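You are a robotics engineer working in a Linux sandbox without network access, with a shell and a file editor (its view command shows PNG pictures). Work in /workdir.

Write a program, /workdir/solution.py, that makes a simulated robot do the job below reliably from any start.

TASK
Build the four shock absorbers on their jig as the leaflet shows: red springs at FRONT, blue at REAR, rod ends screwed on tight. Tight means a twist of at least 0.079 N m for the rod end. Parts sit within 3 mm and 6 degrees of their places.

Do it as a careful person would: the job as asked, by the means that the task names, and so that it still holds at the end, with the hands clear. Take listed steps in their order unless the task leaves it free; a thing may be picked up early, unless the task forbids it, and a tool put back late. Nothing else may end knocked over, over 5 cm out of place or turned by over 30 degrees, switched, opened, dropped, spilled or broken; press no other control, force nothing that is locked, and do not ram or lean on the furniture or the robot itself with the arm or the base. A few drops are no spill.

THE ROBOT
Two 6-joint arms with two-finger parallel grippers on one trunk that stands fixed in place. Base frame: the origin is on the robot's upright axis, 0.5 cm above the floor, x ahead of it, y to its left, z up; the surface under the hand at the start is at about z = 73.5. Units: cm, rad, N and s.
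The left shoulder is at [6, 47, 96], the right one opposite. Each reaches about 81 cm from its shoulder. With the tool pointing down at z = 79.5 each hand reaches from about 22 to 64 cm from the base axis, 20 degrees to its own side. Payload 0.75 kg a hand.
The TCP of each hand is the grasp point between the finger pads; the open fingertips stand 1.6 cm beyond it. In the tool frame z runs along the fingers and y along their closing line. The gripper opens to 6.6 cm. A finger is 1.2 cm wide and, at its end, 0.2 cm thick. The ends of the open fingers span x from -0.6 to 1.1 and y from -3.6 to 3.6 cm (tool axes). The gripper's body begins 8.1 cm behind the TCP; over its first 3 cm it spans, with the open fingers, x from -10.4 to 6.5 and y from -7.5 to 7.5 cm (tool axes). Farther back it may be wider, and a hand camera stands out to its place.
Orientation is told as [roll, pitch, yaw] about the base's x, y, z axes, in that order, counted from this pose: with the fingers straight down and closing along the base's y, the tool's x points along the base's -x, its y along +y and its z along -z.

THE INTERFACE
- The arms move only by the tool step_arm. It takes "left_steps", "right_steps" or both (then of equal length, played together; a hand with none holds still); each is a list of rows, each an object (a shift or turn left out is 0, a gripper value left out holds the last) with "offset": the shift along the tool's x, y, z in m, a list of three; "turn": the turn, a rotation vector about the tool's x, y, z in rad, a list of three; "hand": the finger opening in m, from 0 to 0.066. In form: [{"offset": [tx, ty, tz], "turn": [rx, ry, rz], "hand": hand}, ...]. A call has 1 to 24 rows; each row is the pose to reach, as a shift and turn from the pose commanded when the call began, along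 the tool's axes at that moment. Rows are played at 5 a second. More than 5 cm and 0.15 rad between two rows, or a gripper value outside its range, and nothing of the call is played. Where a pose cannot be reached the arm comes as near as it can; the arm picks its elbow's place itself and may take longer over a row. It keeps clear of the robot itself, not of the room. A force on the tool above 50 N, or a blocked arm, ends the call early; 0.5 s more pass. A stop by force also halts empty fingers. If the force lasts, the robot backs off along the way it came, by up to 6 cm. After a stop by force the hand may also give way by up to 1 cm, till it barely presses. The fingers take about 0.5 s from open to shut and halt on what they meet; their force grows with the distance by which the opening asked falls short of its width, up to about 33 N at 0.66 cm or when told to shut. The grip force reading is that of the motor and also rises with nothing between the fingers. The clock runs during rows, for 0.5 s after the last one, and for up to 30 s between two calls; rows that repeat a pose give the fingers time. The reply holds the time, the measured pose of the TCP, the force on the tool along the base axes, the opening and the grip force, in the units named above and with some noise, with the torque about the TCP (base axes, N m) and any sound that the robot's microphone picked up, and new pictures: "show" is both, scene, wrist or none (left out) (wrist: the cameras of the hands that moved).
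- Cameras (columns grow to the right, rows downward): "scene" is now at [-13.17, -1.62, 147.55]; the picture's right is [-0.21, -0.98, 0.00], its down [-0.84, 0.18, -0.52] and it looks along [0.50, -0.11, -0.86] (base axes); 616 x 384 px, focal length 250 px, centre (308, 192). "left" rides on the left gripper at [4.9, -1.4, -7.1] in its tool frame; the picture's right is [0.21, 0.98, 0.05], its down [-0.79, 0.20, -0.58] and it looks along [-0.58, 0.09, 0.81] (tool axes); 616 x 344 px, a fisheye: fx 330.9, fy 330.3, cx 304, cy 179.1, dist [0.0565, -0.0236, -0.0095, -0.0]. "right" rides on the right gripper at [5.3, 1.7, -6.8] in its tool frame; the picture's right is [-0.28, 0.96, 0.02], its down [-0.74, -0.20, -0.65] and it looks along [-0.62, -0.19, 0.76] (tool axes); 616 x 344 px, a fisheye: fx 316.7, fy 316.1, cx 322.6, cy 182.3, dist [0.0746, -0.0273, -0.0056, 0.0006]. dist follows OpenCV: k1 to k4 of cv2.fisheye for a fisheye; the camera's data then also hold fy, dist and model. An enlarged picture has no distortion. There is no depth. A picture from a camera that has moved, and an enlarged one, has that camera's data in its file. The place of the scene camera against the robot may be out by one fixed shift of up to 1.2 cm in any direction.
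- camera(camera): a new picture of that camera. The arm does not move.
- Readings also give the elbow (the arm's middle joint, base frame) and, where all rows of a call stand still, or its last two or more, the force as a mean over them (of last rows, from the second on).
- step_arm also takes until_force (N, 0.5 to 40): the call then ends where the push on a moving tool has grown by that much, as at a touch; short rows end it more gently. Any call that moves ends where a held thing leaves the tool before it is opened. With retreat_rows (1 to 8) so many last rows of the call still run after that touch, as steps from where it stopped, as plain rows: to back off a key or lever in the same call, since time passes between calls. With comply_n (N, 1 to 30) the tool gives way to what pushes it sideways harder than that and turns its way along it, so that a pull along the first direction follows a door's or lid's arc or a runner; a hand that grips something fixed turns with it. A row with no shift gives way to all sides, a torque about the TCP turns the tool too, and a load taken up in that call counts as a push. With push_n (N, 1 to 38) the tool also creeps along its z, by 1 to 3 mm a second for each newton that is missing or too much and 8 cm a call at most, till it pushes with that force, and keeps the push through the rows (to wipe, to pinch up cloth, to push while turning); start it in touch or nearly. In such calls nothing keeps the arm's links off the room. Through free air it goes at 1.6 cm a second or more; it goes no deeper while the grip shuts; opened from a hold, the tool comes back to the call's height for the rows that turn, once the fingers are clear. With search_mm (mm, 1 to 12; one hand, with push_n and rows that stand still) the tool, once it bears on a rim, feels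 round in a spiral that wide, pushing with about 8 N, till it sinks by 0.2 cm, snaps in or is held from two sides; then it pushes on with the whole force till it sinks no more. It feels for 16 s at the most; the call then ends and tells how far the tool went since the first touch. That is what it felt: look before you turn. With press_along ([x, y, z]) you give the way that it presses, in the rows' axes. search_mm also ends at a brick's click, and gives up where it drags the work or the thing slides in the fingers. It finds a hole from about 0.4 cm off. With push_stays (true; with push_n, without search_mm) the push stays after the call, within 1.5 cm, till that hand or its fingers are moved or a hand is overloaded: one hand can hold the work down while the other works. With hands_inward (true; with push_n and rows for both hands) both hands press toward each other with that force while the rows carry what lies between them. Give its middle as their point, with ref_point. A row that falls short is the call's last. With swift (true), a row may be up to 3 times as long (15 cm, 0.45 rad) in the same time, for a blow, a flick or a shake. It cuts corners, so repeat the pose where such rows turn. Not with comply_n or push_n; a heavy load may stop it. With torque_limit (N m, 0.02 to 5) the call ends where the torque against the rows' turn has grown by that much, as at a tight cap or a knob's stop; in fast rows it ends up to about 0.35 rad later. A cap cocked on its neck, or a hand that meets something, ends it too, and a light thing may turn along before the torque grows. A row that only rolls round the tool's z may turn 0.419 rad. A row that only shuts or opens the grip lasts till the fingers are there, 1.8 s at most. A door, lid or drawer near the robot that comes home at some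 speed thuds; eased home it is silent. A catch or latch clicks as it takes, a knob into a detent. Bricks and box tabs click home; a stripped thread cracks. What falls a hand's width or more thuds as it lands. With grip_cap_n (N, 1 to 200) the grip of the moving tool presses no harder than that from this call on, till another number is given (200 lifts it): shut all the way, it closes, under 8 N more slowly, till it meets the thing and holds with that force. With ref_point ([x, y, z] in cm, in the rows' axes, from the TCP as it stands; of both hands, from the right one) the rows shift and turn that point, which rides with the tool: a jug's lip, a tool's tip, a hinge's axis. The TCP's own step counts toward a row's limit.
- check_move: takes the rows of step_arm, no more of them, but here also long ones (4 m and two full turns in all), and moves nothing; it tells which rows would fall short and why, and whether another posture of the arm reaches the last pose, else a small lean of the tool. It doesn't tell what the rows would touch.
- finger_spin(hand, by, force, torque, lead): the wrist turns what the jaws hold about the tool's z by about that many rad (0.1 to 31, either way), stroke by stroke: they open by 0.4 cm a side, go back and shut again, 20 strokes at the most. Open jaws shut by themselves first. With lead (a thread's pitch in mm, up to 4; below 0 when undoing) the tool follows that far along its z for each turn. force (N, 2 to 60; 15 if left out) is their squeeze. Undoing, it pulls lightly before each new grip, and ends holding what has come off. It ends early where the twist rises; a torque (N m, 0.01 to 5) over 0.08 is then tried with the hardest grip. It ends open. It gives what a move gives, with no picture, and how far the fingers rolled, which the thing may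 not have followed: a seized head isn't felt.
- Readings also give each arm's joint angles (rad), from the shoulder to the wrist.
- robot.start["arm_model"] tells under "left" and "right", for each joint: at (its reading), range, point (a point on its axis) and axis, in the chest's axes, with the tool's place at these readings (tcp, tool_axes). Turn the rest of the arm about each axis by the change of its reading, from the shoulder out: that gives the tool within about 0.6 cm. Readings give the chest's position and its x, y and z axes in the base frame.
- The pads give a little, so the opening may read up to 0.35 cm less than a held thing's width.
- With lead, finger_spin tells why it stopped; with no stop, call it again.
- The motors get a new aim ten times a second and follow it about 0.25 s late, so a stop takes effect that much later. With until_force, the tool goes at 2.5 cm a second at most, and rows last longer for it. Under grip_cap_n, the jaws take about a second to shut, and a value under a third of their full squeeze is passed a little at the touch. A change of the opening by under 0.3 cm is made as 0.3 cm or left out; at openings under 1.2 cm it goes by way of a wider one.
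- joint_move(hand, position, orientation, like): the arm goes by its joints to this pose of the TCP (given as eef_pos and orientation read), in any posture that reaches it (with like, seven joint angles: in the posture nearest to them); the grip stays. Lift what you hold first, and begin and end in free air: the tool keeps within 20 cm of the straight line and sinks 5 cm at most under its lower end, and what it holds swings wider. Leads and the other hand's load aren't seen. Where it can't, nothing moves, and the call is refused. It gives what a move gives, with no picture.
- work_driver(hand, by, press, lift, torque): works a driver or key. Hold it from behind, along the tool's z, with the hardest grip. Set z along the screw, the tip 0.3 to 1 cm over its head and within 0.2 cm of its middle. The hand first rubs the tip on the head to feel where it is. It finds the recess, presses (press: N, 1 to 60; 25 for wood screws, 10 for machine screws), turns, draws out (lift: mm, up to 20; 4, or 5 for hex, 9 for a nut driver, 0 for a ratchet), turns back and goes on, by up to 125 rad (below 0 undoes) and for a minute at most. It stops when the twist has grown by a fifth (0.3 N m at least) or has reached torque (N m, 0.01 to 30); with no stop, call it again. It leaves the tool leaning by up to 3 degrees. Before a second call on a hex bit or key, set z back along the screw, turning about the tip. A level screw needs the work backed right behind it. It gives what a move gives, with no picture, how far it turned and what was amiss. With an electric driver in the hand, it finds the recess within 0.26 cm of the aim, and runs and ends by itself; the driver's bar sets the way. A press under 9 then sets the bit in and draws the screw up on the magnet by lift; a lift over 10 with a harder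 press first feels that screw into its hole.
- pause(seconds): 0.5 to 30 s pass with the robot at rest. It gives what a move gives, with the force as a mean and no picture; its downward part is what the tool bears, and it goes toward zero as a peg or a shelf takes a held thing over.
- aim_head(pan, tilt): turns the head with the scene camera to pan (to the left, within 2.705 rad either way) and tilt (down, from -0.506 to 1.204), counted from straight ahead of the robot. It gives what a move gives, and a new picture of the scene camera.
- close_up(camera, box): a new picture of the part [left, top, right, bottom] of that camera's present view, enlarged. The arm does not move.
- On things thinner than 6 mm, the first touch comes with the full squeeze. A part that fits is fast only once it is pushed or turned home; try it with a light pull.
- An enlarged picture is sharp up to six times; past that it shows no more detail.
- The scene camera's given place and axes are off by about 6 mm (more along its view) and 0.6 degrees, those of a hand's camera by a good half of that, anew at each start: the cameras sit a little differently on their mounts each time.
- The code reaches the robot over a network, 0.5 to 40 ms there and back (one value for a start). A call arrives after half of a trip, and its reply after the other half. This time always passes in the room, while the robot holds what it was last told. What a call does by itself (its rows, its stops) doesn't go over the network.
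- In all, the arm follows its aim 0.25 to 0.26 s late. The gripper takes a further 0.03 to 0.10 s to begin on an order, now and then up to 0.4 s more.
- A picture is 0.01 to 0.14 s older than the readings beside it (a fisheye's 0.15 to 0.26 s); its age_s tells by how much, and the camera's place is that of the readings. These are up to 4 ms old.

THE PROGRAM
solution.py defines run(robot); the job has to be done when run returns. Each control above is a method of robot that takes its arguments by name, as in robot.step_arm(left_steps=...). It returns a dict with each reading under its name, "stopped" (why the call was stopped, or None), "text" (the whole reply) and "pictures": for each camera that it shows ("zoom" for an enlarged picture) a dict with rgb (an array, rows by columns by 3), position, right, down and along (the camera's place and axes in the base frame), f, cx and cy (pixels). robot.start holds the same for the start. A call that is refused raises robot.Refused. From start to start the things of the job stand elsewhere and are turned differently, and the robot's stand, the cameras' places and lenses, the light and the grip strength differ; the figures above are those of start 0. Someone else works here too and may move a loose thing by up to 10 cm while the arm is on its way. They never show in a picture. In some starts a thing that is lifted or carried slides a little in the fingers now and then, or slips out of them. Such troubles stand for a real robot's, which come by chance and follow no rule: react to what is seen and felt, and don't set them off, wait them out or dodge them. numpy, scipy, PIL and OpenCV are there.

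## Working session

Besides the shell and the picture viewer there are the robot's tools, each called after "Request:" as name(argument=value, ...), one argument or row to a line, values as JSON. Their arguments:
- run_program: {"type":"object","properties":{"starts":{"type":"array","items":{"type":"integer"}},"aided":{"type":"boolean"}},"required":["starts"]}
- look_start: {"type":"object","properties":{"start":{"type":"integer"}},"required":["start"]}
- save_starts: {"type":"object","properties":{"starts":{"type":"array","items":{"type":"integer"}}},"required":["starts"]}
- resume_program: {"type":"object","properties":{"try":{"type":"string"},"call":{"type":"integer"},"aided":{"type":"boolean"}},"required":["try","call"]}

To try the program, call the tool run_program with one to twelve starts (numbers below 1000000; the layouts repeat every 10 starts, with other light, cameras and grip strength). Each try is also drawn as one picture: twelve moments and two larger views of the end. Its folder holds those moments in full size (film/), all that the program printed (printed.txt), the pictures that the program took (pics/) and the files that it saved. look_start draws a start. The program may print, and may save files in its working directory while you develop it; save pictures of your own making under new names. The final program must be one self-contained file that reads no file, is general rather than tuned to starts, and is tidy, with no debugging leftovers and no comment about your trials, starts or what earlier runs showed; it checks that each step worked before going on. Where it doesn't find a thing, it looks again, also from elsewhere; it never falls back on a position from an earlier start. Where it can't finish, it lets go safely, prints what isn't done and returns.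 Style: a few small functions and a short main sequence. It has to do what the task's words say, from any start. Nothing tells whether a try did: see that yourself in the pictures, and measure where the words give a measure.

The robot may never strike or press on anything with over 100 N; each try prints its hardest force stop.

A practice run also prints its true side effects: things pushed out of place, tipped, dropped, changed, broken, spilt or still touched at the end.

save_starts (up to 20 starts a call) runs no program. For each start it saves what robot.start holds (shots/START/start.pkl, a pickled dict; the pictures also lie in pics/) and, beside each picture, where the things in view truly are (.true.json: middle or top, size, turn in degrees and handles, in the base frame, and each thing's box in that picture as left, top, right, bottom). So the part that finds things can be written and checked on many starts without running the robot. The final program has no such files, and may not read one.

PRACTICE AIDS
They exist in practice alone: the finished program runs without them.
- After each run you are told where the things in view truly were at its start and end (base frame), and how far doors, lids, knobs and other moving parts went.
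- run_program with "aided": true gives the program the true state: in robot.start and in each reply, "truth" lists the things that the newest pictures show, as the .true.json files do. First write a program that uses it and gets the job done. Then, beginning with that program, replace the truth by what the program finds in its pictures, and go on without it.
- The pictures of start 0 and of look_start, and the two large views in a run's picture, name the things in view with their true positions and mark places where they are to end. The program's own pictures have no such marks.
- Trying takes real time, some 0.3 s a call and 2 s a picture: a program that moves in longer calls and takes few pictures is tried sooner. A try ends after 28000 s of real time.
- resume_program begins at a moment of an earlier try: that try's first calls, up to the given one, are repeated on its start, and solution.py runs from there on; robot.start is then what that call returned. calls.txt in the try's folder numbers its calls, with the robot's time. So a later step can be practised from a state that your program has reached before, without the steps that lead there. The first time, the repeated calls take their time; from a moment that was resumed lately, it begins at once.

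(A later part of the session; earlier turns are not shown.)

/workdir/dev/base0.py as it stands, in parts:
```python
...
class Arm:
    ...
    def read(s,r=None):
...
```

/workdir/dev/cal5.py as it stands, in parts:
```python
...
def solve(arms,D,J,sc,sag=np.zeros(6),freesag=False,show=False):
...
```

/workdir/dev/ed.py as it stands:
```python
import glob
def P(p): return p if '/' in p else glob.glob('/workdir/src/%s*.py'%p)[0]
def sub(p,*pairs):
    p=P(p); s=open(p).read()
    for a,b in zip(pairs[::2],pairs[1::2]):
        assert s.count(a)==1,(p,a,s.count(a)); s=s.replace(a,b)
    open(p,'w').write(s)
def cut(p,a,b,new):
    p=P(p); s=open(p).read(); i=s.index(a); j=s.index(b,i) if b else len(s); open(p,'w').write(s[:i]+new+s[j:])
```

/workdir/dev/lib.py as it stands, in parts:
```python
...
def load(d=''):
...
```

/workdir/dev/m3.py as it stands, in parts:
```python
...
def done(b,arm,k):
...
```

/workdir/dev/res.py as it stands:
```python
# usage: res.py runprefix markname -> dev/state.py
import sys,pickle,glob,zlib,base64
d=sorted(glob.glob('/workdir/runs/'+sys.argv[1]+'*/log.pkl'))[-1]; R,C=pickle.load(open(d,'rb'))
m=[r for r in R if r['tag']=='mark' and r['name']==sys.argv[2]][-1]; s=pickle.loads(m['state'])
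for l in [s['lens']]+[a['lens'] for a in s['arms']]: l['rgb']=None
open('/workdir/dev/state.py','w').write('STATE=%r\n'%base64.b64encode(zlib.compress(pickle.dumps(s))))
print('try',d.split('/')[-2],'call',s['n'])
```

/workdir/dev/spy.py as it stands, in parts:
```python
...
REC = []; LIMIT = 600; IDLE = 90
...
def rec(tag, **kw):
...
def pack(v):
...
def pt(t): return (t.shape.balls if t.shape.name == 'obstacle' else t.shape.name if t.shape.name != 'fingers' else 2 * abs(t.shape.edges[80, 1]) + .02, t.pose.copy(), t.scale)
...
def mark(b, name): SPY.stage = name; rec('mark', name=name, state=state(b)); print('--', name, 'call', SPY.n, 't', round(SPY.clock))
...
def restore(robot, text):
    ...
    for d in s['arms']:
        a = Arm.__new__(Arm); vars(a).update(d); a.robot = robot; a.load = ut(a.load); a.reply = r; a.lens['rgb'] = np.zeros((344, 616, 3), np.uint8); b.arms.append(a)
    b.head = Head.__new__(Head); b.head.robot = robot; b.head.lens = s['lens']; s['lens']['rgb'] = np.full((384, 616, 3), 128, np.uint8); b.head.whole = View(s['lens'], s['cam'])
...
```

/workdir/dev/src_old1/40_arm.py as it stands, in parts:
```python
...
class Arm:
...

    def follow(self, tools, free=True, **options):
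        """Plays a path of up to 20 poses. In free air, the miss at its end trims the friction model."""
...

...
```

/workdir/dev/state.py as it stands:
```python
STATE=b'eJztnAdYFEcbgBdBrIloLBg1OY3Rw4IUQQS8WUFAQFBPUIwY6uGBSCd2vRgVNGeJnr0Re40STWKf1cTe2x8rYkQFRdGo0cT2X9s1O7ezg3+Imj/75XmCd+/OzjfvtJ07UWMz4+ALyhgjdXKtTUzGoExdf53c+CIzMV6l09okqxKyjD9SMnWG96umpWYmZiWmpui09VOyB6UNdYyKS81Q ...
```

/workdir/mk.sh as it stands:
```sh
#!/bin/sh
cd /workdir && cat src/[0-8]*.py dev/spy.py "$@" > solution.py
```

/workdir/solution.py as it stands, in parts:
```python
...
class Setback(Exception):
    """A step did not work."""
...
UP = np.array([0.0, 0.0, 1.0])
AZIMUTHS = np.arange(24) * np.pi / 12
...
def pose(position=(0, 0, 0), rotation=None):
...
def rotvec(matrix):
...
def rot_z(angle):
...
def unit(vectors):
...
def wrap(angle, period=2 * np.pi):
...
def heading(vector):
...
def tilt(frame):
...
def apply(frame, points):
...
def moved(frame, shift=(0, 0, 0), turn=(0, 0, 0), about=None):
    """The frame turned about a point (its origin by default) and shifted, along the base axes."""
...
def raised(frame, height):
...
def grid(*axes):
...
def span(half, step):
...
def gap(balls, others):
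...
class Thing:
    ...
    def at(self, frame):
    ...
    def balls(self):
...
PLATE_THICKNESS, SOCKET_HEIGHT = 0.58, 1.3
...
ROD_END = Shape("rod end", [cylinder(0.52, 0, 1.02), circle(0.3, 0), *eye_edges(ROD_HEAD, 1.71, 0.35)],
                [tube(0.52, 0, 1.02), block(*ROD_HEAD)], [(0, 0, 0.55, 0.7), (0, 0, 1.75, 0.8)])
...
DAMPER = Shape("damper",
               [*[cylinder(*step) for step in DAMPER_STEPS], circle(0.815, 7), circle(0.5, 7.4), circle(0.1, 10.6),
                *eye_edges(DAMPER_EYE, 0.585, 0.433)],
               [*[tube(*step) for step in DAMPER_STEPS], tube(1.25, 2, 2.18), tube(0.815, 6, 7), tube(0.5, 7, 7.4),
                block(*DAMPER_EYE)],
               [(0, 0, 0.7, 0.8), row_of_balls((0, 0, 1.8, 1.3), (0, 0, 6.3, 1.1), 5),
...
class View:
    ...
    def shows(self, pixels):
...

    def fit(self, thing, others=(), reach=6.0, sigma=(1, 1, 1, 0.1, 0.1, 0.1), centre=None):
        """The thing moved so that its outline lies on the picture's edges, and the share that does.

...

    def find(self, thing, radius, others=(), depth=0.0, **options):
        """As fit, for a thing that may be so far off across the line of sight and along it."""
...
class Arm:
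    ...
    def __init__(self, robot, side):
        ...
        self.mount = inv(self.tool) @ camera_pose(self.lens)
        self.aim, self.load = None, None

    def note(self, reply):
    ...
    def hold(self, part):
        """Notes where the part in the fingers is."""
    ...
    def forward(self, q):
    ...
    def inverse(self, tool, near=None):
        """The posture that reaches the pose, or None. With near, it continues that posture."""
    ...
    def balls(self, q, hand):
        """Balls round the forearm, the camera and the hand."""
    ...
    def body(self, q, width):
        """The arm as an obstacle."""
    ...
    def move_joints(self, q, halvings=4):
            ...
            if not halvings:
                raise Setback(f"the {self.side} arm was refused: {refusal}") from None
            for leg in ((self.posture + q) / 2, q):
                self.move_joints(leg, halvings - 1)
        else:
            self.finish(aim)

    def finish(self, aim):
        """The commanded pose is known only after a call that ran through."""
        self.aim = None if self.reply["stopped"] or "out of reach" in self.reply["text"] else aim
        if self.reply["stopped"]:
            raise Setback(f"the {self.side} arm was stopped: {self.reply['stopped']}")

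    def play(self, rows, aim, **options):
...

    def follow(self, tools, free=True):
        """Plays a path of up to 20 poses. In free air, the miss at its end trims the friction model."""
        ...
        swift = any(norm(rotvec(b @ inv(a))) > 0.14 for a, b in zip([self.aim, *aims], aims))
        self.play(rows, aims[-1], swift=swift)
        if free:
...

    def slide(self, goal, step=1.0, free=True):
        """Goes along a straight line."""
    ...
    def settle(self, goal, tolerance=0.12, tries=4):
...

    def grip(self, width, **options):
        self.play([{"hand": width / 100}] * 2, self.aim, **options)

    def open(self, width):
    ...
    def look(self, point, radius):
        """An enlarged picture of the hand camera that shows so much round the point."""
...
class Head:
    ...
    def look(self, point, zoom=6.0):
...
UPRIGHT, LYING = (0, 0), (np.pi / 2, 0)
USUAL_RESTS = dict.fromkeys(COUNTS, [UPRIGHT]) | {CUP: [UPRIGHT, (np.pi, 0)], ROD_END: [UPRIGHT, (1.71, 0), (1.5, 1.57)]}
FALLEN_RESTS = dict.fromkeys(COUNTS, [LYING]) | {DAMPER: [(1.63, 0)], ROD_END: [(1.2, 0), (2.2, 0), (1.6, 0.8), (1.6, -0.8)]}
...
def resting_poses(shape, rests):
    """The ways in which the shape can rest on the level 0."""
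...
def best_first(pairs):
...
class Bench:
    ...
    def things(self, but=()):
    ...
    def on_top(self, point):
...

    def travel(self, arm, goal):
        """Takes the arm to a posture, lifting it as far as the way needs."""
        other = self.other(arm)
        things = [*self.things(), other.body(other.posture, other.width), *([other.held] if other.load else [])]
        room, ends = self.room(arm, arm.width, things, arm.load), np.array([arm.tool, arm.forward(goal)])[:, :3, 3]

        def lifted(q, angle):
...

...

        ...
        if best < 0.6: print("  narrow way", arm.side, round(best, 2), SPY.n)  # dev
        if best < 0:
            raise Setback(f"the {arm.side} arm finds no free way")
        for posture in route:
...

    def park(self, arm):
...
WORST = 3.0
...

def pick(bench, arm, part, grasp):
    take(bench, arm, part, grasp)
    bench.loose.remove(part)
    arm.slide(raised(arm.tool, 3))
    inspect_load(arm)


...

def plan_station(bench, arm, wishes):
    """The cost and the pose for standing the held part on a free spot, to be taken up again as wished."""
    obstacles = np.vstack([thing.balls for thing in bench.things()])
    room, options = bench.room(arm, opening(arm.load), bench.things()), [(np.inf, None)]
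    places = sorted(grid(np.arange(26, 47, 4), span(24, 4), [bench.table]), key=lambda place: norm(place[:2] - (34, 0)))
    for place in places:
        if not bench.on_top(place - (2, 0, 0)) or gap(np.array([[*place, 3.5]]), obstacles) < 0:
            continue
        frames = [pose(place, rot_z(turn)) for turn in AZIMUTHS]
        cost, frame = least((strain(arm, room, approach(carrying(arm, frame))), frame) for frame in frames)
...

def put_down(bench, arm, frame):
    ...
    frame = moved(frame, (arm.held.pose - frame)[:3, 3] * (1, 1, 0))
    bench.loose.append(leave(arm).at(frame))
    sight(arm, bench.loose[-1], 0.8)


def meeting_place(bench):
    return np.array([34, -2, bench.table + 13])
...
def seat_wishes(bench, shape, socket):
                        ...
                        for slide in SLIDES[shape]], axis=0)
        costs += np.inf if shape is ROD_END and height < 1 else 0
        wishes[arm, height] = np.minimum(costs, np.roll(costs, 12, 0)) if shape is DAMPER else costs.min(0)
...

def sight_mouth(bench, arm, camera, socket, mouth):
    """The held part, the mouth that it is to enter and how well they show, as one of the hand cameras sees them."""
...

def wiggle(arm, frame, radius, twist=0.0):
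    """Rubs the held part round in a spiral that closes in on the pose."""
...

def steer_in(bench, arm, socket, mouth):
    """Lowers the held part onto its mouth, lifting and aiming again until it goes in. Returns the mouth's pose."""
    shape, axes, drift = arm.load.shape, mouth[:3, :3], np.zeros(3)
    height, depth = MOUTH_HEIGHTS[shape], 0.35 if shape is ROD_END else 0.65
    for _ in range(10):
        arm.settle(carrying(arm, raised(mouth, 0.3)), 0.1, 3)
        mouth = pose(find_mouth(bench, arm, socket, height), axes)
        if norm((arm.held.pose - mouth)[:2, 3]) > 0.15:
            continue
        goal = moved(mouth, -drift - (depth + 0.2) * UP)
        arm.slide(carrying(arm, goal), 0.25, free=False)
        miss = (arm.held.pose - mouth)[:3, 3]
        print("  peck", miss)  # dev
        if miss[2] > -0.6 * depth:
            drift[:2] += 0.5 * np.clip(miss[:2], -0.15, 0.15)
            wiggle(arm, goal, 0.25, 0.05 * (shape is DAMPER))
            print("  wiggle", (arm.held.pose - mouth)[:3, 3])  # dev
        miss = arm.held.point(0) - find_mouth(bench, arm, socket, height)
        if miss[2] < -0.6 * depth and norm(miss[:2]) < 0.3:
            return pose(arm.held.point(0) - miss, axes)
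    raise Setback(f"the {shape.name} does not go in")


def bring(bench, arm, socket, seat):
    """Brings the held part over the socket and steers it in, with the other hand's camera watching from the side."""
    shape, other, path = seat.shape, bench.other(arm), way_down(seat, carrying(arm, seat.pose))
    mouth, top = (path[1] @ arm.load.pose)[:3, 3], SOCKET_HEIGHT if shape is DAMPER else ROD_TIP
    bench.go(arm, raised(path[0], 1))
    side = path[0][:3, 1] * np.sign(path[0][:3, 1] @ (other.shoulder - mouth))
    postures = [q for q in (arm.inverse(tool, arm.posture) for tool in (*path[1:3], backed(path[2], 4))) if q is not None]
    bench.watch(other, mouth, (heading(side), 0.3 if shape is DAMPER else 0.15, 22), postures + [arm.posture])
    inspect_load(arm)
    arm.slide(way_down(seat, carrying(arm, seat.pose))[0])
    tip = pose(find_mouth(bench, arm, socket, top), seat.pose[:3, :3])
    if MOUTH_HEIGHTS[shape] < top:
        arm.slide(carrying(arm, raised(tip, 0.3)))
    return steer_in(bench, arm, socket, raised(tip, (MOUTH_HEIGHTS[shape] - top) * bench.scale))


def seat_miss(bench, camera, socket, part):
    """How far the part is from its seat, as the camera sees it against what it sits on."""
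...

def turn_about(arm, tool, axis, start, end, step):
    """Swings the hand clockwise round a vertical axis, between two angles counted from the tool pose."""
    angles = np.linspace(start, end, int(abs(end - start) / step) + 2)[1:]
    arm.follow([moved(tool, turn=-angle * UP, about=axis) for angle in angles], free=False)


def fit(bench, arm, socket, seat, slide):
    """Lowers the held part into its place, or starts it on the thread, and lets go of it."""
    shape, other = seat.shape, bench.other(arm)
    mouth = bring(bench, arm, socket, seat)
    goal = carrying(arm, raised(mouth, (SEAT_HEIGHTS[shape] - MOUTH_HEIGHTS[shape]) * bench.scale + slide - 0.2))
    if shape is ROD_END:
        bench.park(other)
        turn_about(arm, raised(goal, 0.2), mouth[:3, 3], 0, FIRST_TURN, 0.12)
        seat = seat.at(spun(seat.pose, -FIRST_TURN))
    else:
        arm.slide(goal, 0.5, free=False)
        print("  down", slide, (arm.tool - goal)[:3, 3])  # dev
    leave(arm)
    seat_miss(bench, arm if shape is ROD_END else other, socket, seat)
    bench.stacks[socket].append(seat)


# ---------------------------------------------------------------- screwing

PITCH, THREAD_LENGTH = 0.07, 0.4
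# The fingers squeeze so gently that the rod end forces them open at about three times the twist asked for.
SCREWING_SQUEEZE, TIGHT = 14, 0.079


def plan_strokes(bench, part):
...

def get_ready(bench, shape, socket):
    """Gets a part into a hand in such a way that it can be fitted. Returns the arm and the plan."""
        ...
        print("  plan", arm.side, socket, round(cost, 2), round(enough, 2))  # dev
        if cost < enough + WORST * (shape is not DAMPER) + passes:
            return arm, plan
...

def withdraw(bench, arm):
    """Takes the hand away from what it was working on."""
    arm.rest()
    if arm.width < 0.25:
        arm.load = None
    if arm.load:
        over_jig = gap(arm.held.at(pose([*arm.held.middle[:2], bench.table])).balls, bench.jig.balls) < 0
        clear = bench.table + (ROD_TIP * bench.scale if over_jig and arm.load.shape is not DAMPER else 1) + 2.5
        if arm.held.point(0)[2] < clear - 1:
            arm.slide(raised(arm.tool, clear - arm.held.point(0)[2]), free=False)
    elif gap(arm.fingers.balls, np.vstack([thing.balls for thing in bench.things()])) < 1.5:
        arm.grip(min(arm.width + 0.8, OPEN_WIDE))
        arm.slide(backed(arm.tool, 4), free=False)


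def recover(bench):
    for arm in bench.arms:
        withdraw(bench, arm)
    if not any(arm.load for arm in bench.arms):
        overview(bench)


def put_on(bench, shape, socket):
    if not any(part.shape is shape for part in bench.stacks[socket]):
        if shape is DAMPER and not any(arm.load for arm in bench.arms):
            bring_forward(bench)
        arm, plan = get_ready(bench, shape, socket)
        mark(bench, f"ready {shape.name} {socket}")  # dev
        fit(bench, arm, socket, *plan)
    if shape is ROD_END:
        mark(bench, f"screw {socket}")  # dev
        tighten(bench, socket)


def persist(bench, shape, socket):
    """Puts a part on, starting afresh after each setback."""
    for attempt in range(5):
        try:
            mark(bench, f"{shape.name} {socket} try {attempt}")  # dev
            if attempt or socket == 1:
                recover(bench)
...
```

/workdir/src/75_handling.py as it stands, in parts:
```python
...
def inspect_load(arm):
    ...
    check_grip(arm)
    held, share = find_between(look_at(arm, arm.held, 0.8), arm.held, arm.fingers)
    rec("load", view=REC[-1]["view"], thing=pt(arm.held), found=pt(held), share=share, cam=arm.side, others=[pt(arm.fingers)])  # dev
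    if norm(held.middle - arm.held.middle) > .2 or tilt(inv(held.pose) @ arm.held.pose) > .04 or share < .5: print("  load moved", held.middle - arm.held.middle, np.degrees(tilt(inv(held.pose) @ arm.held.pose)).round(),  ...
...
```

```bash
cd /workdir/dev && python3 - <<'EOF'
from ed import *
sub('78',"costs += np.inf if shape is ROD_END and height < 1 else 0","costs += np.inf if shape is ROD_END and height < 1 else 0.4 * (height > 5)")
cut('78','def sight_mouth(','def wiggle(','''def sight_stack(bench, view, socket, point, shift, hand):
    """How the stack seems moved in a view, from about that shift on, and how well it shows."""
    stack = bench.stacks[socket]
    landmark = stack[-1] if len(stack) > 2 else (stack or [bench.jig])[0]
    around = [thing.shifted(shift) for thing in stack if thing is not landmark]
    seen, share = view.seek(landmark.shifted(shift), 0.6, hand + around, sigma=[0.2] * 3 + [0.002] * 3, centre=point)
    change = seen.pose @ inv(landmark.pose)
    if len(stack) == 3:  # a spring has play round the damper
        damper = stack[0].at(change @ stack[0].pose)
        seen, _ = view.find(damper, 0.15, [*hand, seen], sigma=[0.05, 0.05, 0.01] + [0.002] * 3, centre=point)
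        change = seen.pose @ inv(stack[0].pose)
    return change, share


def find_miss(bench, arm, socket, height, guess):
    """How far the held part's foot is from the socket's axis at that height, and how many hand cameras see both."""
    check_grip(arm)
    stack, other, point = bench.stacks[socket], bench.other(arm), seat_of(bench, DAMPER, socket, height).point(0)
    weights, seen = np.eye(3) / 0.3 ** 2, 0
    miss = arm.held.point(0) - guess
    for camera in (arm, other):
        error = arm.held.point(0) - miss - point
        middle = (point + error + arm.held.point(min(arm.load.shape.height, 3))) / 2
        view = camera.look(middle - error * (camera is other), 3.6 if stack else 5)
        if camera is arm:
            held, share, fingers = *find_held(view, arm.held, 0.3, [arm.fingers]), arm.fingers
        else:
            held, share, fingers = watch_load(view, arm, -error, [other.fingers, *stack])
        change, shown = sight_stack(bench, view, socket, point, error * (camera is arm), [held, fingers, camera.fingers])
        print("   ", camera.side[0], held.point(0) - apply(change, point), round(share, 2), round(shown, 2), np.degrees(held.pose[:2, 2]).round(), end="")  # dev
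        if min(share, shown) > FAINTLY:
            ray = unit(point - camera.camera[:3, 3])
            across = unit(np.cross(ray, UP))
            axes = np.array([across / 0.01, np.cross(ray, across) / (0.06 if camera is arm else 0.02), ray / 0.12])
            weight = min(share, shown) ** 2 * axes.T @ axes
            weights, seen = weights + weight, seen + 1
            miss = miss + np.linalg.solve(weights, weight @ (held.point(0) - apply(change, point) - miss))
            if camera is arm:
                arm.hold(held)
    print("  =>", miss, "err", arm.held.point(0) - miss - point, SPY.n)  # dev
    return miss, seen


''')
cut('78','def steer_in(','def turn_about(','''def steer_in(bench, arm, socket, mouth):
    """Lowers the held part onto its mouth, lifting and aiming again until it goes in. Returns the mouth's pose."""
    shape, drift = arm.load.shape, np.zeros(3)
    height, depth = MOUTH_HEIGHTS[shape], 0.35 if shape is ROD_END else 0.65
    aimed = False
    for count in range(20):
        if aimed:
            goal = moved(mouth, -drift - (depth + 0.2) * UP)
            arm.slide(carrying(arm, goal), 0.25, free=False)
            lag = (arm.held.pose - mouth)[:3, 3]
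            print("  peck", lag)  # dev
            if lag[2] > -0.6 * depth:
                drift[:2] += 0.5 * np.clip(lag[:2], -0.15, 0.15)
                wiggle(arm, goal, 0.25, 0.1 * (shape is DAMPER))
                print("  wiggle", (arm.held.pose - mouth)[:3, 3])  # dev
        else:
            arm.settle(carrying(arm, raised(mouth, 0.3)), 0.1, 3)
        miss, cameras = find_miss(bench, arm, socket, height, mouth[:3, 3])
        shift = (arm.held.pose - mouth)[:3, 3] - miss
        if miss[2] < -0.6 * depth and norm(miss[:2]) < 0.3 and cameras > (height == ROD_TIP and count < 10):
            return moved(mouth, shift * (1, 1, aimed))
        aimed = not aimed and norm(miss[:2]) < 0.15
        if miss[2] > 0 or norm(miss[:2]) > 0.3:
            mouth = moved(mouth, shift)
    raise Setback(f"the {shape.name} does not go in")


def bring(bench, arm, socket, seat):
    """Brings the held part over the socket and steers it in, with the other hand's camera watching from the side."""
    shape, other, path = seat.shape, bench.other(arm), way_down(seat, carrying(arm, seat.pose))
    mouth, top = (path[1] @ arm.load.pose)[:3, 3], SOCKET_HEIGHT if shape is DAMPER else ROD_TIP
    bench.go(arm, raised(path[0], 1))
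    side = path[0][:3, 1] * np.sign(path[0][:3, 1] @ (other.shoulder - mouth))
    postures = [q for q in (arm.inverse(tool, arm.posture) for tool in (*path[1:3], backed(path[2], 4))) if q is not None]
    bench.watch(other, mouth, (heading(side), 0.3 if shape is DAMPER else 0.15, 22), postures + [arm.posture])
    inspect_load(arm)
    if shape is DAMPER:
        sight_eye(arm, other)
    tip = raised(seat.pose, (top - SEAT_HEIGHTS[shape]) * bench.scale)
    for _ in range(3):
        arm.slide(carrying(arm, raised(tip, 1.5)))
        miss, _ = find_miss(bench, arm, socket, top, tip[:3, 3])
        tip = pose(arm.held.point(0) - miss, tip[:3, :3])
        if norm(miss - 1.5 * UP) < 0.7:
            break
    if MOUTH_HEIGHTS[shape] < top:
        arm.slide(carrying(arm, raised(tip, 0.3)))
    return steer_in(bench, arm, socket, raised(tip, (MOUTH_HEIGHTS[shape] - top) * bench.scale))


def sight_seat(bench, camera, socket, seat):
    """The part that was let go over its seat, wherever it is on the socket's axis, and how well it shows."""
    hands, stack = [arm.fingers for arm in bench.arms], bench.stacks[socket]
    view = camera.look(seat.point(0) / 2 + seat_of(bench, DAMPER, socket, 12).point(0) / 2, 7 - 0.3 * SEAT_HEIGHTS[seat.shape])
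    shift = view.offset([*stack[::-1][:2], seat] if stack else [seat, bench.jig], 1.5, hands)
    change, _ = sight_stack(bench, view, socket, seat.point(0), shift, [seat.shifted(shift), *hands])
    others, part = hands + [thing.at(change @ thing.pose) for thing in stack], seat.at(change @ seat.pose)
    found, share = view.find(part, 0.6, others, sigma=[0.1] * 3 + [0.02] * 3)
    found = found.at(inv(change) @ found.pose)
    print("seat", part.shape.name, socket, found.middle - seat.middle, round(share, 2), SPY.n)  # dev
    return found, share


''')
sub('78','''    leave(arm)
    seat_miss(bench, arm if shape is ROD_END else other, socket, seat)
''','''    leave(arm, seat)
    sight_seat(bench, arm if shape is ROD_END else other, socket, seat)
''')
cut('78','PITCH, THREAD_LENGTH',None,'''PITCH, THREAD_LENGTH, STROKE = 0.07, 0.4, np.pi / 2
# The fingers squeeze so gently that they cannot harm the thread.
SCREWING_SQUEEZE, TIGHT = 14, 0.079


def plan_strokes(bench, part):
    """The arm and its pose from which the rod end is most easily given a quarter turn."""
    options = []
    for arm in bench.arms:
        room = bench.room(arm, opening(part), bench.things([part]))
        for azimuth, lean in grid(AZIMUTHS, np.arange(-0.9, 1.3, 0.3)):
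            tools = [hand_at(part, azimuth - angle, lean, PINCHES[ROD_END][0]) for angle in np.linspace(0, STROKE, 5)]
            cost = strain(arm, room, [backed(tools[0], 6), *tools, backed(tools[-1], 3)])
            options.append((cost + 0.2 * abs(lean - 0.1) + 0.5 * abs(wrap(azimuth, STROKE)), arm, tools[0]))
    cost, arm, tool = least(options)
    if cost == np.inf:
        raise Setback("no hand has room to turn the rod end")
    return arm, tool


def tighten(bench, socket):
    """Screws the rod end down in quarter turns, until its twist is felt or forces the fingers open."""
    cup, part = bench.stacks[socket][-2:]
    arm, start = plan_strokes(bench, part)
    bench.park(bench.other(arm))
    arm.open(opening(part))
    change = come_up(bench, arm, cup, raised(start, THREAD_LENGTH), [part]).pose @ inv(cup.pose)
    twists = []
    for count in range(36):
        tool = raised(change @ start, max(THREAD_LENGTH - PITCH * count / 4, 0) - 0.1)
        arm.grip(0, grip_cap_n=SCREWING_SQUEEZE)
        width = arm.width
        if width < SHUT:
            raise Setback("the rod end is not on its rod")
        turn_about(arm, tool, apply(change, part.middle), 0, STROKE, 0.25, torque_limit=2 * TIGHT)
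        twists.append(arm.twist)
        print("(%.2f %.2f %.2f %s)" % (width, arm.width, arm.twist, arm.reply["stopped"] or ""), end=" ")  # dev
        if arm.reply["stopped"] or abs(arm.width - width) > 0.25 or twists[-1] > np.median(twists) + 2 * TIGHT:
            if count > 12: break
        arm.grip(opening(part))
        turn_about(arm, tool, apply(change, part.middle), STROKE, 0, 0.4)
    print("tight", count, SPY.n)  # dev
    leave(arm, part)
    bench.stacks[socket].pop()
    sight_seat(bench, arm, socket, part)
    bench.stacks[socket].append(part)


''')
sub('78','def turn_about(arm, tool, axis, start, end, step):','def turn_about(arm, tool, axis, start, end, step, **options):','for angle in angles], free=False)','for angle in angles], free=False, **options)')
sub('40','def follow(self, tools, free=True):','def follow(self, tools, free=True, **options):','self.play(rows, aims[-1], swift=swift)','self.play(rows, aims[-1], swift=swift, **options)',
'''    def finish(self, aim):''','''    def finish(self, aim, may_stop=False):''','''        if self.reply["stopped"]:
            raise''','''        if self.reply["stopped"] and not may_stop:
            raise''','''from None
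        self.finish(aim)

    def follow''','''from None
        self.finish(aim, "torque_limit" in options)

    def follow''')
sub('60','if best < 0:\n','if best < min(room(arm.posture), 0):\n')
EOF
grep -n "screw\|rod end" ../runs/028_start9/log.txt | head; python3 res.py 028_start9 "rod end 1 try 0"; cat > m6.py <<'EOF'
LIMIT=1200; IDLE=150
def main(robot):
    b=restore(robot,STATE)
    for k in (1,2): persist(b,ROD_END,k)
    print('! done')
EOF
cd .. && ./mk.sh dev/state.py dev/m6.py && python3 -m pyflakes solution.py 2>&1 | head
```

```text
200:-- rod end 1 try 0 call 817 t 869
205:fetch rod end 0.32
206:take right rod end [180.  34.] 1.85 [ 46.08 -39.38  75.6 ] off [ 0.17 -0.22 -0.15] miss [0.04 0.09 0.04] 0.58 859
208:-- ready rod end 1 call 861 t 906
213:seat rod end 1 [-0.8   0.18 -0.07] 0.63 884
214:-- screw 1 call 884 t 932
215:take left rod end [180.  34.] 1.85 [49.16  2.56 85.67] off [-0.37 -0.1   0.25] miss [ 0.08 -0.05 -0.02] 0.61 896
217:-- rod end 2 try 0 call 967 t 1075
218:fetch rod end 0.13
219:take right rod end [ 0. 26.] 1.85 [ 42.33 -36.14  75.49] off [ 0.25  0.17 -0.22] miss [ 0.    0.   -0.04] 0.58 976
try 028_start9 call 817
python3.13: No module named pyflakes
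```

```bash
cd /workdir/dev && python3 - <<'EOF'
from ed import *
sub('78','''def turn_about(arm, tool, axis, start, end, step, **options):
    """Swings the hand clockwise round a vertical axis, between two angles counted from the tool pose."""
''','''def turn_about(arm, tool, axis, end, step, **options):
    """Swings the hand round a vertical axis, to an angle counted clockwise from the tool pose."""
    start = -rotvec(arm.tool @ inv(tool))[2]
''','part.middle), 0, STROKE, 0.25','part.middle), STROKE, 0.25','part.middle), STROKE, 0, 0.4','part.middle), 0, 0.38',
'''def sight_stack(bench, view, socket, point, shift, hand):
    """How the stack seems moved in a view, from about that shift on, and how well it shows."""
    stack = bench.stacks[socket]
''','''def sight_stack(bench, view, stack, point, shift, hand):
    """How the stack seems moved in a view, from about that shift on, and how well it shows."""
''','sight_stack(bench, view, socket, point, error','sight_stack(bench, view, stack, point, error',
'''    bench.stacks[socket].pop()
    sight_seat(bench, arm, socket, part)
    bench.stacks[socket].append(part)
''','''    check_seat(bench, arm, socket)
''')
cut('78','def sight_seat(','def turn_about(','''def sight_seat(bench, camera, socket):
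    """The last part that was let go over the socket, wherever it is on the socket's axis, and how well it shows."""
    hands, (*stack, seat) = [arm.fingers for arm in bench.arms], bench.stacks[socket]
    free = ROD_TIP - SEAT_HEIGHTS[seat.shape]
    view = camera.look(seat.point(free / 2), 3 + 0.4 * free)
    shift = view.offset([seat, *(stack[-2:] or [bench.jig])], 1.5, hands)
    change, _ = sight_stack(bench, view, stack, seat.point(0), shift, [seat.shifted(shift), *hands])
    others, part = hands + [thing.at(change @ thing.pose) for thing in stack], seat.at(change @ seat.pose)
    turns = grid(span(0.4, 0.2), span(0.4, 0.2), [0]) / seat.shape.height if seat.shape is not ROD_END else np.outer(AZIMUTHS[:12], UP)
    shifts = grid(span(0.2, 0.1), span(0.2, 0.1), np.arange(-0.2, min(free, 6), 0.1))
    guesses = best_first(view.best_shift(part.at(moved(part.pose, turn=turn)), shifts, 3, others) for turn in turns)
    fits = [view.fit(guess, others, 6, [0.1] * 3 + [0.02, 0.02, 0.1]) for guess, _ in guesses[:4]]
    fits = [(guess, share - 0.1) for guess, share in fits] + [view.find(part, 0.5, others, sigma=[0.1] * 3 + [0.02] * 3)]
    found, share = best_first(fits)[0]
    rec("seat", view=pack(view), thing=pt(part), found=pt(found), share=share, cam=camera.side, others=[pt(t) for t in others])  # dev
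    found = found.at(inv(change) @ found.pose)
    print("seat", part.shape.name, socket, found.middle - seat.middle, round(share, 2), round(fits[-1][1], 2), SPY.n)  # dev
    return found, share


def seated(seat, found, share, rise=0.0):
    miss = found.middle - seat.middle
    return share > FAINTLY and norm(miss[:2]) < 0.5 and -0.3 < miss[2] < rise + 0.22


def check_seat(bench, camera, socket, rise=0.0):
    seat = bench.stacks[socket][-1]
    if not seated(seat, *sight_seat(bench, camera, socket), rise):
        raise Setback(f"the {seat.shape.name} does not show in its seat")


''')
cut('78','def fit(','# ---------------------------------------------------------------- screwing','''def fit(bench, arm, socket, seat, slide):
    """Lowers the held part into its place, or starts it on the thread, and lets go of it."""
    shape, other = seat.shape, bench.other(arm)
    try:
        mouth = bring(bench, arm, socket, seat)
        goal = carrying(arm, raised(mouth, (SEAT_HEIGHTS[shape] - MOUTH_HEIGHTS[shape]) * bench.scale + slide))
        arm.load = None
    finally:
        if arm.load is None:
            bench.stacks[socket].append(seat.at(spun(seat.pose, -FIRST_TURN * (shape is ROD_END))))
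    if shape is ROD_END:
        bench.park(other)
        turn_about(arm, goal, mouth[:3, 3], FIRST_TURN, 0.12)
    else:
        arm.slide(raised(goal, -0.2), 0.5, free=False)
        print("  down", slide, (arm.tool - goal)[:3, 3])  # dev
        if (arm.tool - goal)[2, 3] > 0.2:
            wiggle(arm, raised(goal, -0.2), 0.2)
            print("  down wiggle", (arm.tool - goal)[:3, 3])  # dev
    leave(arm, seat)
    check_seat(bench, *((arm, socket, THREAD_LENGTH) if shape is ROD_END else (other, socket)))


''')
cut('78','def wiggle(','def steer_in(','''def wiggle(arm, tool, radius, twist=0.0, about=None):
    """Rubs the hand round in a spiral that closes in on the pose."""
    arm.follow([moved(tool, share * radius * rot_z(15 * share)[:, 0], twist * np.sin(9 * share) * UP, about)
                for share in np.linspace(1, 0, 20)], free=False)


''')
sub('78','''            goal = moved(mouth, -drift - (depth + 0.2) * UP)
            arm.slide(carrying(arm, goal), 0.25, free=False)''','''            goal = carrying(arm, moved(mouth, -drift - (depth + 0.2) * UP))
            arm.slide(goal, 0.25, free=False)''','0.1 * (shape is DAMPER))','0.1 * (shape is DAMPER), mouth[:3, 3])')
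sub('40','''        self.aim, self.load = None, None
''','''        self.aim, self.load, self.squeezing = None, None, False
''','''    def grip(self, width, **options):
''','''    def grip(self, width, **options):
        self.squeezing = width == 0
''')
sub('75','''def pick(bench, arm, part, grasp):
    take(bench, arm, part, grasp)
    bench.loose.remove(part)
    arm.slide(raised(arm.tool, 3))
''','''def headroom(bench, part):
    """How far the part has to rise to be clear of the stack that it is on."""
    tips = [stack[0].point(ROD_TIP + 1.5) - part.point(0) for stack in bench.stacks if stack]
    return max((tip[2] for tip in tips if norm(tip[:2]) < 3), default=0)


def pick(bench, arm, part, grasp):
    take(bench, arm, part, grasp)
    bench.loose.remove(part)
    arm.slide(raised(arm.tool, max(headroom(bench, part), 3)))
''','''def plan_station(bench, arm, wishes):
    """The cost and the pose for standing the held part on a free spot, to be taken up again as wished."""
    obstacles = np.vstack([thing.balls for thing in bench.things()])
    room, options = bench.room(arm, opening(arm.load), bench.things()), [(np.inf, None)]
    places = sorted(grid(np.arange(26, 47, 4), span(24, 4), [bench.table]), key=lambda place: norm(place[:2] - (34, 0)))
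    for place in places:
        if not bench.on_top(place - (2, 0, 0)) or gap(np.array([[*place, 3.5]]), obstacles) < 0:
            continue
''','''def free_spots(bench, radius):
    """Places on the table with so much room round them, the handiest first."""
    obstacles = np.vstack([thing.balls for thing in bench.things()])
    places = sorted(grid(np.arange(26, 47, 4), span(24, 4), [bench.table]), key=lambda place: norm(place[:2] - (34, 0)))
    return [place for place in places
            if bench.on_top(place - (radius - 1.5, 0, 0)) and gap(np.array([[*place, radius]]), obstacles) > 0]


def plan_station(bench, arm, wishes):
    """The cost and the pose for standing the held part on a free spot, to be taken up again as wished."""
    room, options = bench.room(arm, opening(arm.load), bench.things()), [(np.inf, None)]
    for place in free_spots(bench, 3.5):
''','''def meeting_place(''','''def set_aside(bench, arm):
    """Lays the held part on a free spot, in any way that it can rest."""
    part, room = arm.load, bench.room(arm, opening(arm.load), bench.things())
    rests = FALLEN_RESTS[DAMPER] if part.shape is DAMPER else USUAL_RESTS[part.shape] + [LYING]
    options = [(np.inf, None)]
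    for place, rest, turn in itertools.product(free_spots(bench, 3 + 0.3 * part.shape.height)[:12:4],
                                               resting_poses(part.shape, rests), AZIMUTHS):
        frame = spun(pose(place + rest[:3, 3] * bench.scale, rest[:3, :3]), turn)
        frame = moved(frame, (place - part.at(frame).middle) * (1, 1, 0))
        options.append((strain(arm, room, approach(carrying(arm, frame))) + np.sin(tilt(frame)), frame))
    if least(options)[1] is None:
        raise Setback(f"there is no place for the {part.shape.name}")
    put_down(bench, arm, least(options)[1])


def meeting_place(''')
sub('60','''        other = self.other(arm)
        things = [*self.things(), other.body(other.posture, other.width), *([other.held] if other.load else [])]
        room, ends = self.room(arm, arm.width, things, arm.load), np.array([arm.tool, arm.forward(goal)])[:, :3, 3]
''','''        room, ends = self.room_now(arm), np.array([arm.tool, arm.forward(goal)])[:, :3, 3]
''','''    def travel(self''','''    def room_now(self, arm):
        other = self.other(arm)
        things = [*self.things(), other.body(other.posture, other.width), *([other.held] if other.load else [])]
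        return self.room(arm, arm.width, things, arm.load)

    def travel(self''')
sub('80','def get_ready(bench, shape, socket):','def get_ready(bench, shape, socket, regrasp):','''if cost < enough + WORST * (shape is not DAMPER) + passes:''','''if cost < enough + WORST * (shape is not DAMPER) + passes and (passes or not regrasp):''')
cut('80','def withdraw(','STEPS =','''def withdraw(bench, arm):
    """Takes the hand away from what it was working on."""
    arm.rest()
    if arm.width < SHUT:
        arm.load = None
    if arm.load:
        rise = max(headroom(bench, arm.held), bench.table + 3.5 - arm.held.balls[:, 2].min())
        return arm.slide(raised(arm.tool, rise), free=False) if rise > 0.8 else None
    if arm.squeezing:
        arm.grip(arm.width + 1)
    room = bench.room_now(arm)
    for back, rise in ((4, 0), (3, 2), (0, 4), (2, 0), (0, 2)) if room(arm.posture, 1) < 1 else ():
        goal = raised(backed(arm.tool, back), rise)
        posture = arm.inverse(goal, arm.posture)
        if posture is not None and room(posture) > room(arm.posture):
            return arm.slide(goal, free=False)


def review(bench, socket):
    """Looks from elsewhere for the last part put on. Returns whether it is there, in its seat or stuck above it."""
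    seat = bench.stacks[socket][-1]
    for arm in sorted(bench.arms, key=lambda arm: norm(arm.shoulder - seat.middle)):
        bench.park(bench.other(arm))
        bench.watch(arm, seat.middle, (np.pi - 0.7 * arm.outward, 0.3, 20), [bench.other(arm).posture])
        found, share = sight_seat(bench, arm, socket)
        if seated(seat, found, share, THREAD_LENGTH * (seat.shape is ROD_END)):
            return True
    bench.stacks[socket].pop()
    bench.loose += [found] if share > FAIRLY else []
    return share > FAIRLY


def has(bench, shape, socket):
    return any(part.shape is shape for part in bench.stacks[socket])


def recover(bench, shape, socket):
    """Frees the hands and finds out anew where the parts are."""
    for arm in bench.arms:
        withdraw(bench, arm)
    for arm in bench.arms:
        if arm.load and arm.load.shape is not shape:
            set_aside(bench, arm)
    if not any(arm.load for arm in bench.arms) and not (has(bench, shape, socket) and review(bench, socket)):
        overview(bench)


def put_on(bench, shape, socket, regrasp):
    if not has(bench, shape, socket):
        holding = any(arm.load for arm in bench.arms)
        if shape is DAMPER and not holding:
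            bring_forward(bench)
        arm, plan = get_ready(bench, shape, socket, regrasp and holding)
        mark(bench, f"ready {shape.name} {socket}")  # dev
        fit(bench, arm, socket, *plan)
    if shape is ROD_END:
        mark(bench, f"screw {socket}")  # dev
        tighten(bench, socket)


def persist(bench, shape, socket):
    """Puts a part on, starting afresh after each setback. Returns whether it is done."""
    for attempt in range(8):
        try:
            mark(bench, f"{shape.name} {socket} try {attempt}")  # dev
            if attempt or socket == 1:
                recover(bench, shape, socket)
            put_on(bench, shape, socket, attempt % 3 == 2)
            return True
        except Setback as setback:
            print(f"Setback: {setback}")
            print(traceback.format_exc())  # dev
    return False


''')
s=open('spy.py').read()
s=s.replace("a.robot = robot; a.load","a.robot = robot; a.squeezing = d.get('squeezing', False); a.load")
open('spy.py','w').write(s)
EOF
cd .. && ./mk.sh dev/state.py dev/m6.py && python3 -c "
import solution"
```

```text
(no output)
```

Request:
resume_program(
  try="028_start9",
  call=817,
)

```text
start 9: the program ran to its end; ended at 914 s after 55 calls; force stops 0; side effects: sk end3 is still touched; picture: runs/030_start9/film.png
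truly, at the start (base frame, cm): damper middle [42.5, 29.2, 79.2], turned -36.0 degrees; preload collar middle [34.5, -35.6, 73.6], turned -155.0 degrees; red coil spring middle [71.9, 17.6, 76.1], turned 79.0 degrees; yellow spring cup middle [39.5, 1.7, 73.8], turned 130.0 degrees; damper middle [48.3, 26.7, 79.2], turned -113.0 degrees; preload collar middle [37.5, -4.7, 73.6], turned -65.0 degrees; red coil spring middle [56.3, 18.0, 76.1], turned -113.0 degrees; yellow spring cup middle [56.8, -42.1, 73.8], turned 103.0 degrees; damper middle [39.9, 23.3, 79.2], turned -6.0 degrees; preload collar middle [60.1, -33.8, 73.6], turned 158.0 degrees; blue coil spring middle [56.8, 6.8, 76.1], turned -19.0 degrees; yellow spring cup middle [57.1, -14.7, 73.8], turned -171.0 degrees; damper middle [45.8, 20.8, 79.2], turned -5.0 degrees; preload collar middle [37.6, -14.1, 73.6], turned -85.0 degrees; blue coil spring middle [62.7, 43.0, 76.1], turned -112.0 degrees; yellow spring cup middle [62.0, -21.5, 73.8], turned 153.0 degrees
truly, at the end (base frame, cm): damper middle [50.2, 3.4, 79.4], turned -91.0 degrees; preload collar middle [49.9, -10.6, 76.7], turned 83.0 degrees; red coil spring middle [50.3, 10.4, 80.1], turned 49.0 degrees; yellow spring cup middle [50.2, 3.4, 83.2], turned 86.0 degrees; damper middle [50.1, -3.6, 79.4], turned -90.0 degrees; preload collar middle [50.2, 3.4, 76.7], turned -87.0 degrees; red coil spring middle [50.3, 3.3, 80.1], turned -116.0 degrees; yellow spring cup middle [50.0, -10.6, 83.2], turned -166.0 degrees; damper middle [50.0, -10.6, 79.4], turned -91.0 degrees; preload collar middle [50.1, -3.6, 76.7], turned -111.0 degrees; blue coil spring middle [49.9, -10.7, 80.1], turned -127.0 degrees; yellow spring cup middle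 [50.1, -3.6, 83.2], turned 127.0 degrees; damper middle [50.3, 10.4, 79.4], turned 89.0 degrees; preload collar middle [50.2, 10.4, 76.7], turned -57.0 degrees; blue coil spring middle [50.1, -3.7, 80.1], turned -98.0 degrees; yellow spring cup middle [50.2, 10.3, 83.2], turned -161.0 degrees
! , line 1843, in put_on
    fit(bench, arm, socket, *plan)
    ~~~^^^^^^^^^^^^^^^^^^^^^^^^^^^
  File "solution.py", line 1641, in fit
    mouth = bring(bench, arm, socket, seat)
  File "solution.py", line 1584, in bring
    inspect_load(arm)
    ~~~~~~~~~~~~^^^^^
  File "solution.py", line 1281, in inspect_load
    rec("load", view=REC[-1]["view"], thing=pt(arm.held), found=pt(held), share=share, cam=arm.side, others=[pt(arm.fingers)])  # dev
                     ~~~~~~~^^^^^^^^
KeyError: 'view'
 @ 871 ready rod end 1
real time 40 cpu 9 sim 914 @ 871 ready rod end 1
```

```bash
cd /workdir/dev && python3 - <<'EOF'
from ed import *
sub('75','''    held, share = find_between(look_at(arm, arm.held, 0.8), arm.held, arm.fingers)
    rec("load", view=REC[-1]["view"],''','''    view = look_at(arm, arm.held, 0.8)
    held, share = find_between(view, arm.held, arm.fingers)
    rec("load", view=pack(view),''')
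EOF
cd .. && ./mk.sh dev/state.py dev/m6.py
```

```text
(no output)
```

Request:
resume_program(
  try="028_start9",
  call=817,
)

```text
start 9: the program ran to its end; ended at 1366 s after 317 calls; force stops 0; side effects: none; picture: runs/031_start9/film.png
truly, at the start (base frame, cm): damper middle [42.5, 29.2, 79.2], turned -36.0 degrees; preload collar middle [34.5, -35.6, 73.6], turned -155.0 degrees; red coil spring middle [71.9, 17.6, 76.1], turned 79.0 degrees; yellow spring cup middle [39.5, 1.7, 73.8], turned 130.0 degrees; damper middle [48.3, 26.7, 79.2], turned -113.0 degrees; preload collar middle [37.5, -4.7, 73.6], turned -65.0 degrees; red coil spring middle [56.3, 18.0, 76.1], turned -113.0 degrees; yellow spring cup middle [56.8, -42.1, 73.8], turned 103.0 degrees; damper middle [39.9, 23.3, 79.2], turned -6.0 degrees; preload collar middle [60.1, -33.8, 73.6], turned 158.0 degrees; blue coil spring middle [56.8, 6.8, 76.1], turned -19.0 degrees; yellow spring cup middle [57.1, -14.7, 73.8], turned -171.0 degrees; damper middle [45.8, 20.8, 79.2], turned -5.0 degrees; preload collar middle [37.6, -14.1, 73.6], turned -85.0 degrees; blue coil spring middle [62.7, 43.0, 76.1], turned -112.0 degrees; yellow spring cup middle [62.0, -21.5, 73.8], turned 153.0 degrees
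truly, at the end (base frame, cm): damper middle [50.2, 3.4, 79.4], turned -94.0 degrees; preload collar middle [49.9, -10.6, 76.7], turned 83.0 degrees; red coil spring middle [50.3, 10.4, 80.1], turned 49.0 degrees; yellow spring cup middle [50.2, 3.3, 83.2], turned 81.0 degrees; damper middle [50.1, -3.6, 79.4], turned -94.0 degrees; preload collar middle [50.2, 3.4, 76.7], turned -95.0 degrees; red coil spring middle [50.1, 3.3, 80.1], turned -124.0 degrees; yellow spring cup middle [50.0, -10.6, 83.2], turned -166.0 degrees; damper middle [50.0, -10.6, 79.4], turned -91.0 degrees; preload collar middle [50.1, -3.6, 76.7], turned -115.0 degrees; blue coil spring middle [49.9, -10.7, 80.1], turned -127.0 degrees; yellow spring cup middle [50.1, -3.7, 83.2], turned 119.0 degrees; damper middle [50.3, 10.4, 79.4], turned 89.0 degrees; preload collar middle [50.2, 10.4, 76.7], turned -57.0 degrees; blue coil spring middle [50.1, -3.7, 80.1], turned -102.0 degrees; yellow spring cup middle [50.2, 10.3, 83.2], turned -161.0 degrees
! done @ 1133 screw 2
real time 523 cpu 16 sim 1366 @ 1133 screw 2
```

```bash
cd /workdir/dev && cat ../runs/031_start9/log.txt | tr -s ' ' | cut -c1-1100
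```

```text
-- rod end 1 try 0 call 817 t 0
examine [ 46.88 -39.66 74.52] [-0.93 0.47 1.19] [0. 2. 3.] 0.64 841
examine [ 42.15 -36.16 75.49] [-0.15 -0.11 0.17] [0. 2. 4.] 0.75 844
examine [ 43.13 -33.14 74.92] [-0.04 -0.11 -0.04] [98. 97. 2.] 0.8 847
examine [ 43.03 -18.1 73.95] [-0.16 -0.44 0.29] [98. 99. 2.] 0.65 850
fetch rod end 0.57
 sight moved [ 0.35 0.17 -0.31] 856
 sight moved [-0.31 -0.13 0.13] 858
 sight moved [ 0.34 0.13 -0.08] 860
take right rod end [180. 43.] 1.85 [ 46.15 -39.18 75.57] off [ 0.2 0.01 -0.15] miss [ 0.05 -0.09 0.04] 0.58 q2 2.11 862
 plan right 1 0.31 1.1
-- ready rod end 1 call 864 t 902
 r [-0.22 0.04 1.26] 0.63 0.73 [0. 0.] l [-0.25 0.18 1.19] 0.69 0.86 [1. 2.] => [-0.2 0.18 1.18] err [ 0.08 -0.12 0.17] 875
 r [-0.05 -0.14 0.33] 0.65 0.78 [0. 0.] l [-0.08 0.02 0.26] 0.48 0.87 [0. 0.] => [-0.02 0.01 0.26] err [ 0.1 -0.17 0.16] 878
 peck [ 0.08 0.17 -0.46]
 r [-0. -0.13 -0.41] 0.64 0.74 [ 0. -0.] l [-0.22 0.02 -0.45] 0.54 0.76 [ 0. -0.] => [ 0.02 0.02 -0.48] err [0.17 0.02 0.18] 881
seat rod end 1 [-0.27 -0.02 0.45] 0.55 0.55 887
-- screw 1 call 887 t 928
(0.61 0.61 0.13 ) (1.33 1.33 0.11 ) (0.61 0.61 0.16 ) (1.33 1.33 0.13 ) (0.61 0.61 0.14 ) (1.33 1.33 0.15 ) (0.61 0.61 0.10 ) (1.33 1.33 0.12 ) (0.61 0.61 0.11 ) (1.33 1.33 0.08 ) (0.61 0.61 0.15 ) (1.33 1.33 0.18 ) (0.61 0.61 0.17 ) (1.33 1.33 0.12 ) (0.61 0.61 0.07 ) (1.33 1.33 0.11 ) (0.61 0.61 0.11 ) (1.33 1.33 0.16 ) (0.61 0.61 0.14 ) (1.33 1.33 0.14 ) (0.61 0.61 0.12 ) (1.33 1.33 0.18 ) (0.61 0.72 0.36 ) tight 22 990
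seat rod end 1 [0.01 0.26 0.1 ] 0.49 0.31 993
-- rod end 2 try 0 call 993 t 1121
fetch rod end 0.13
take right rod end [ 0. 26.] 1.85 [ 42.37 -35.96 75.73] off [0.37 0.3 0.07] miss [-0.03 -0.03 -0.02] 0.58 q2 1.58 1001
 load moved [0.05 0.07 0.06] 3.0 0.63 1003
 plan right 2 0.18 1.03
-- ready rod end 2 call 1003 t 1134
 r [-0.13 0.04 1.38] 0.61 0.81 [0. 0.] l [-0.11 0.39 0.94] 0.69 0.86 [1. 2.] => [0.02 0.35 0.93] err [-0.13 -0.35 0.47] 1015
 r [-0.14 -0.29 0.72] 0.65 0.79 [-0. -0.] l [-0.11 0.06 0.35] 0.67 0.86 [-0. 2.] => [0.01 0.02 0.34] err [-0.12 -0.34 0.49] 1020
 peck [ 0.02 -0.07 -0.48]
 r [-0.05 -0.14 -0.31] 0.55 0.81 [-0. -0.] l [-0.07 0.07 -0.45] 0.71 0.84 [-2. 1.] => [ 0.03 0.04 -0.46] err [-0.02 -0.24 0.24] 1023
seat rod end 2 [-0. -0.04 0.29] 0.53 0.53 1029
-- screw 2 call 1029 t 1166
(1.33 1.33 0.16 ) (0.61 0.61 0.14 ) (1.33 1.33 0.16 ) (0.61 0.61 0.15 ) (1.33 1.33 0.19 ) (0.61 0.61 0.14 ) (1.33 1.33 0.17 ) (0.61 0.61 0.19 ) (1.33 1.33 0.19 ) (0.61 0.61 0.15 ) (1.33 1.33 0.14 ) (0.61 0.61 0.15 ) (1.33 1.33 0.17 ) (0.61 0.61 0.20 ) (1.33 1.33 0.18 ) (0.61 0.61 0.17 ) (1.33 1.33 0.13 ) (0.61 0.61 0.18 ) (1.33 1.33 0.19 ) (0.61 0.61 0.16 ) (1.33 1.33 0.19 ) (0.61 0.61 0.21 ) (1.33 1.39 0.31 ) (0.78 1.25 0.41 ) tight 23 1130
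seat rod end 2 [-0.29 0.09 0.17] 0.62 0.41 1133
! done
real time 523 cpu 16 sim 1366
```

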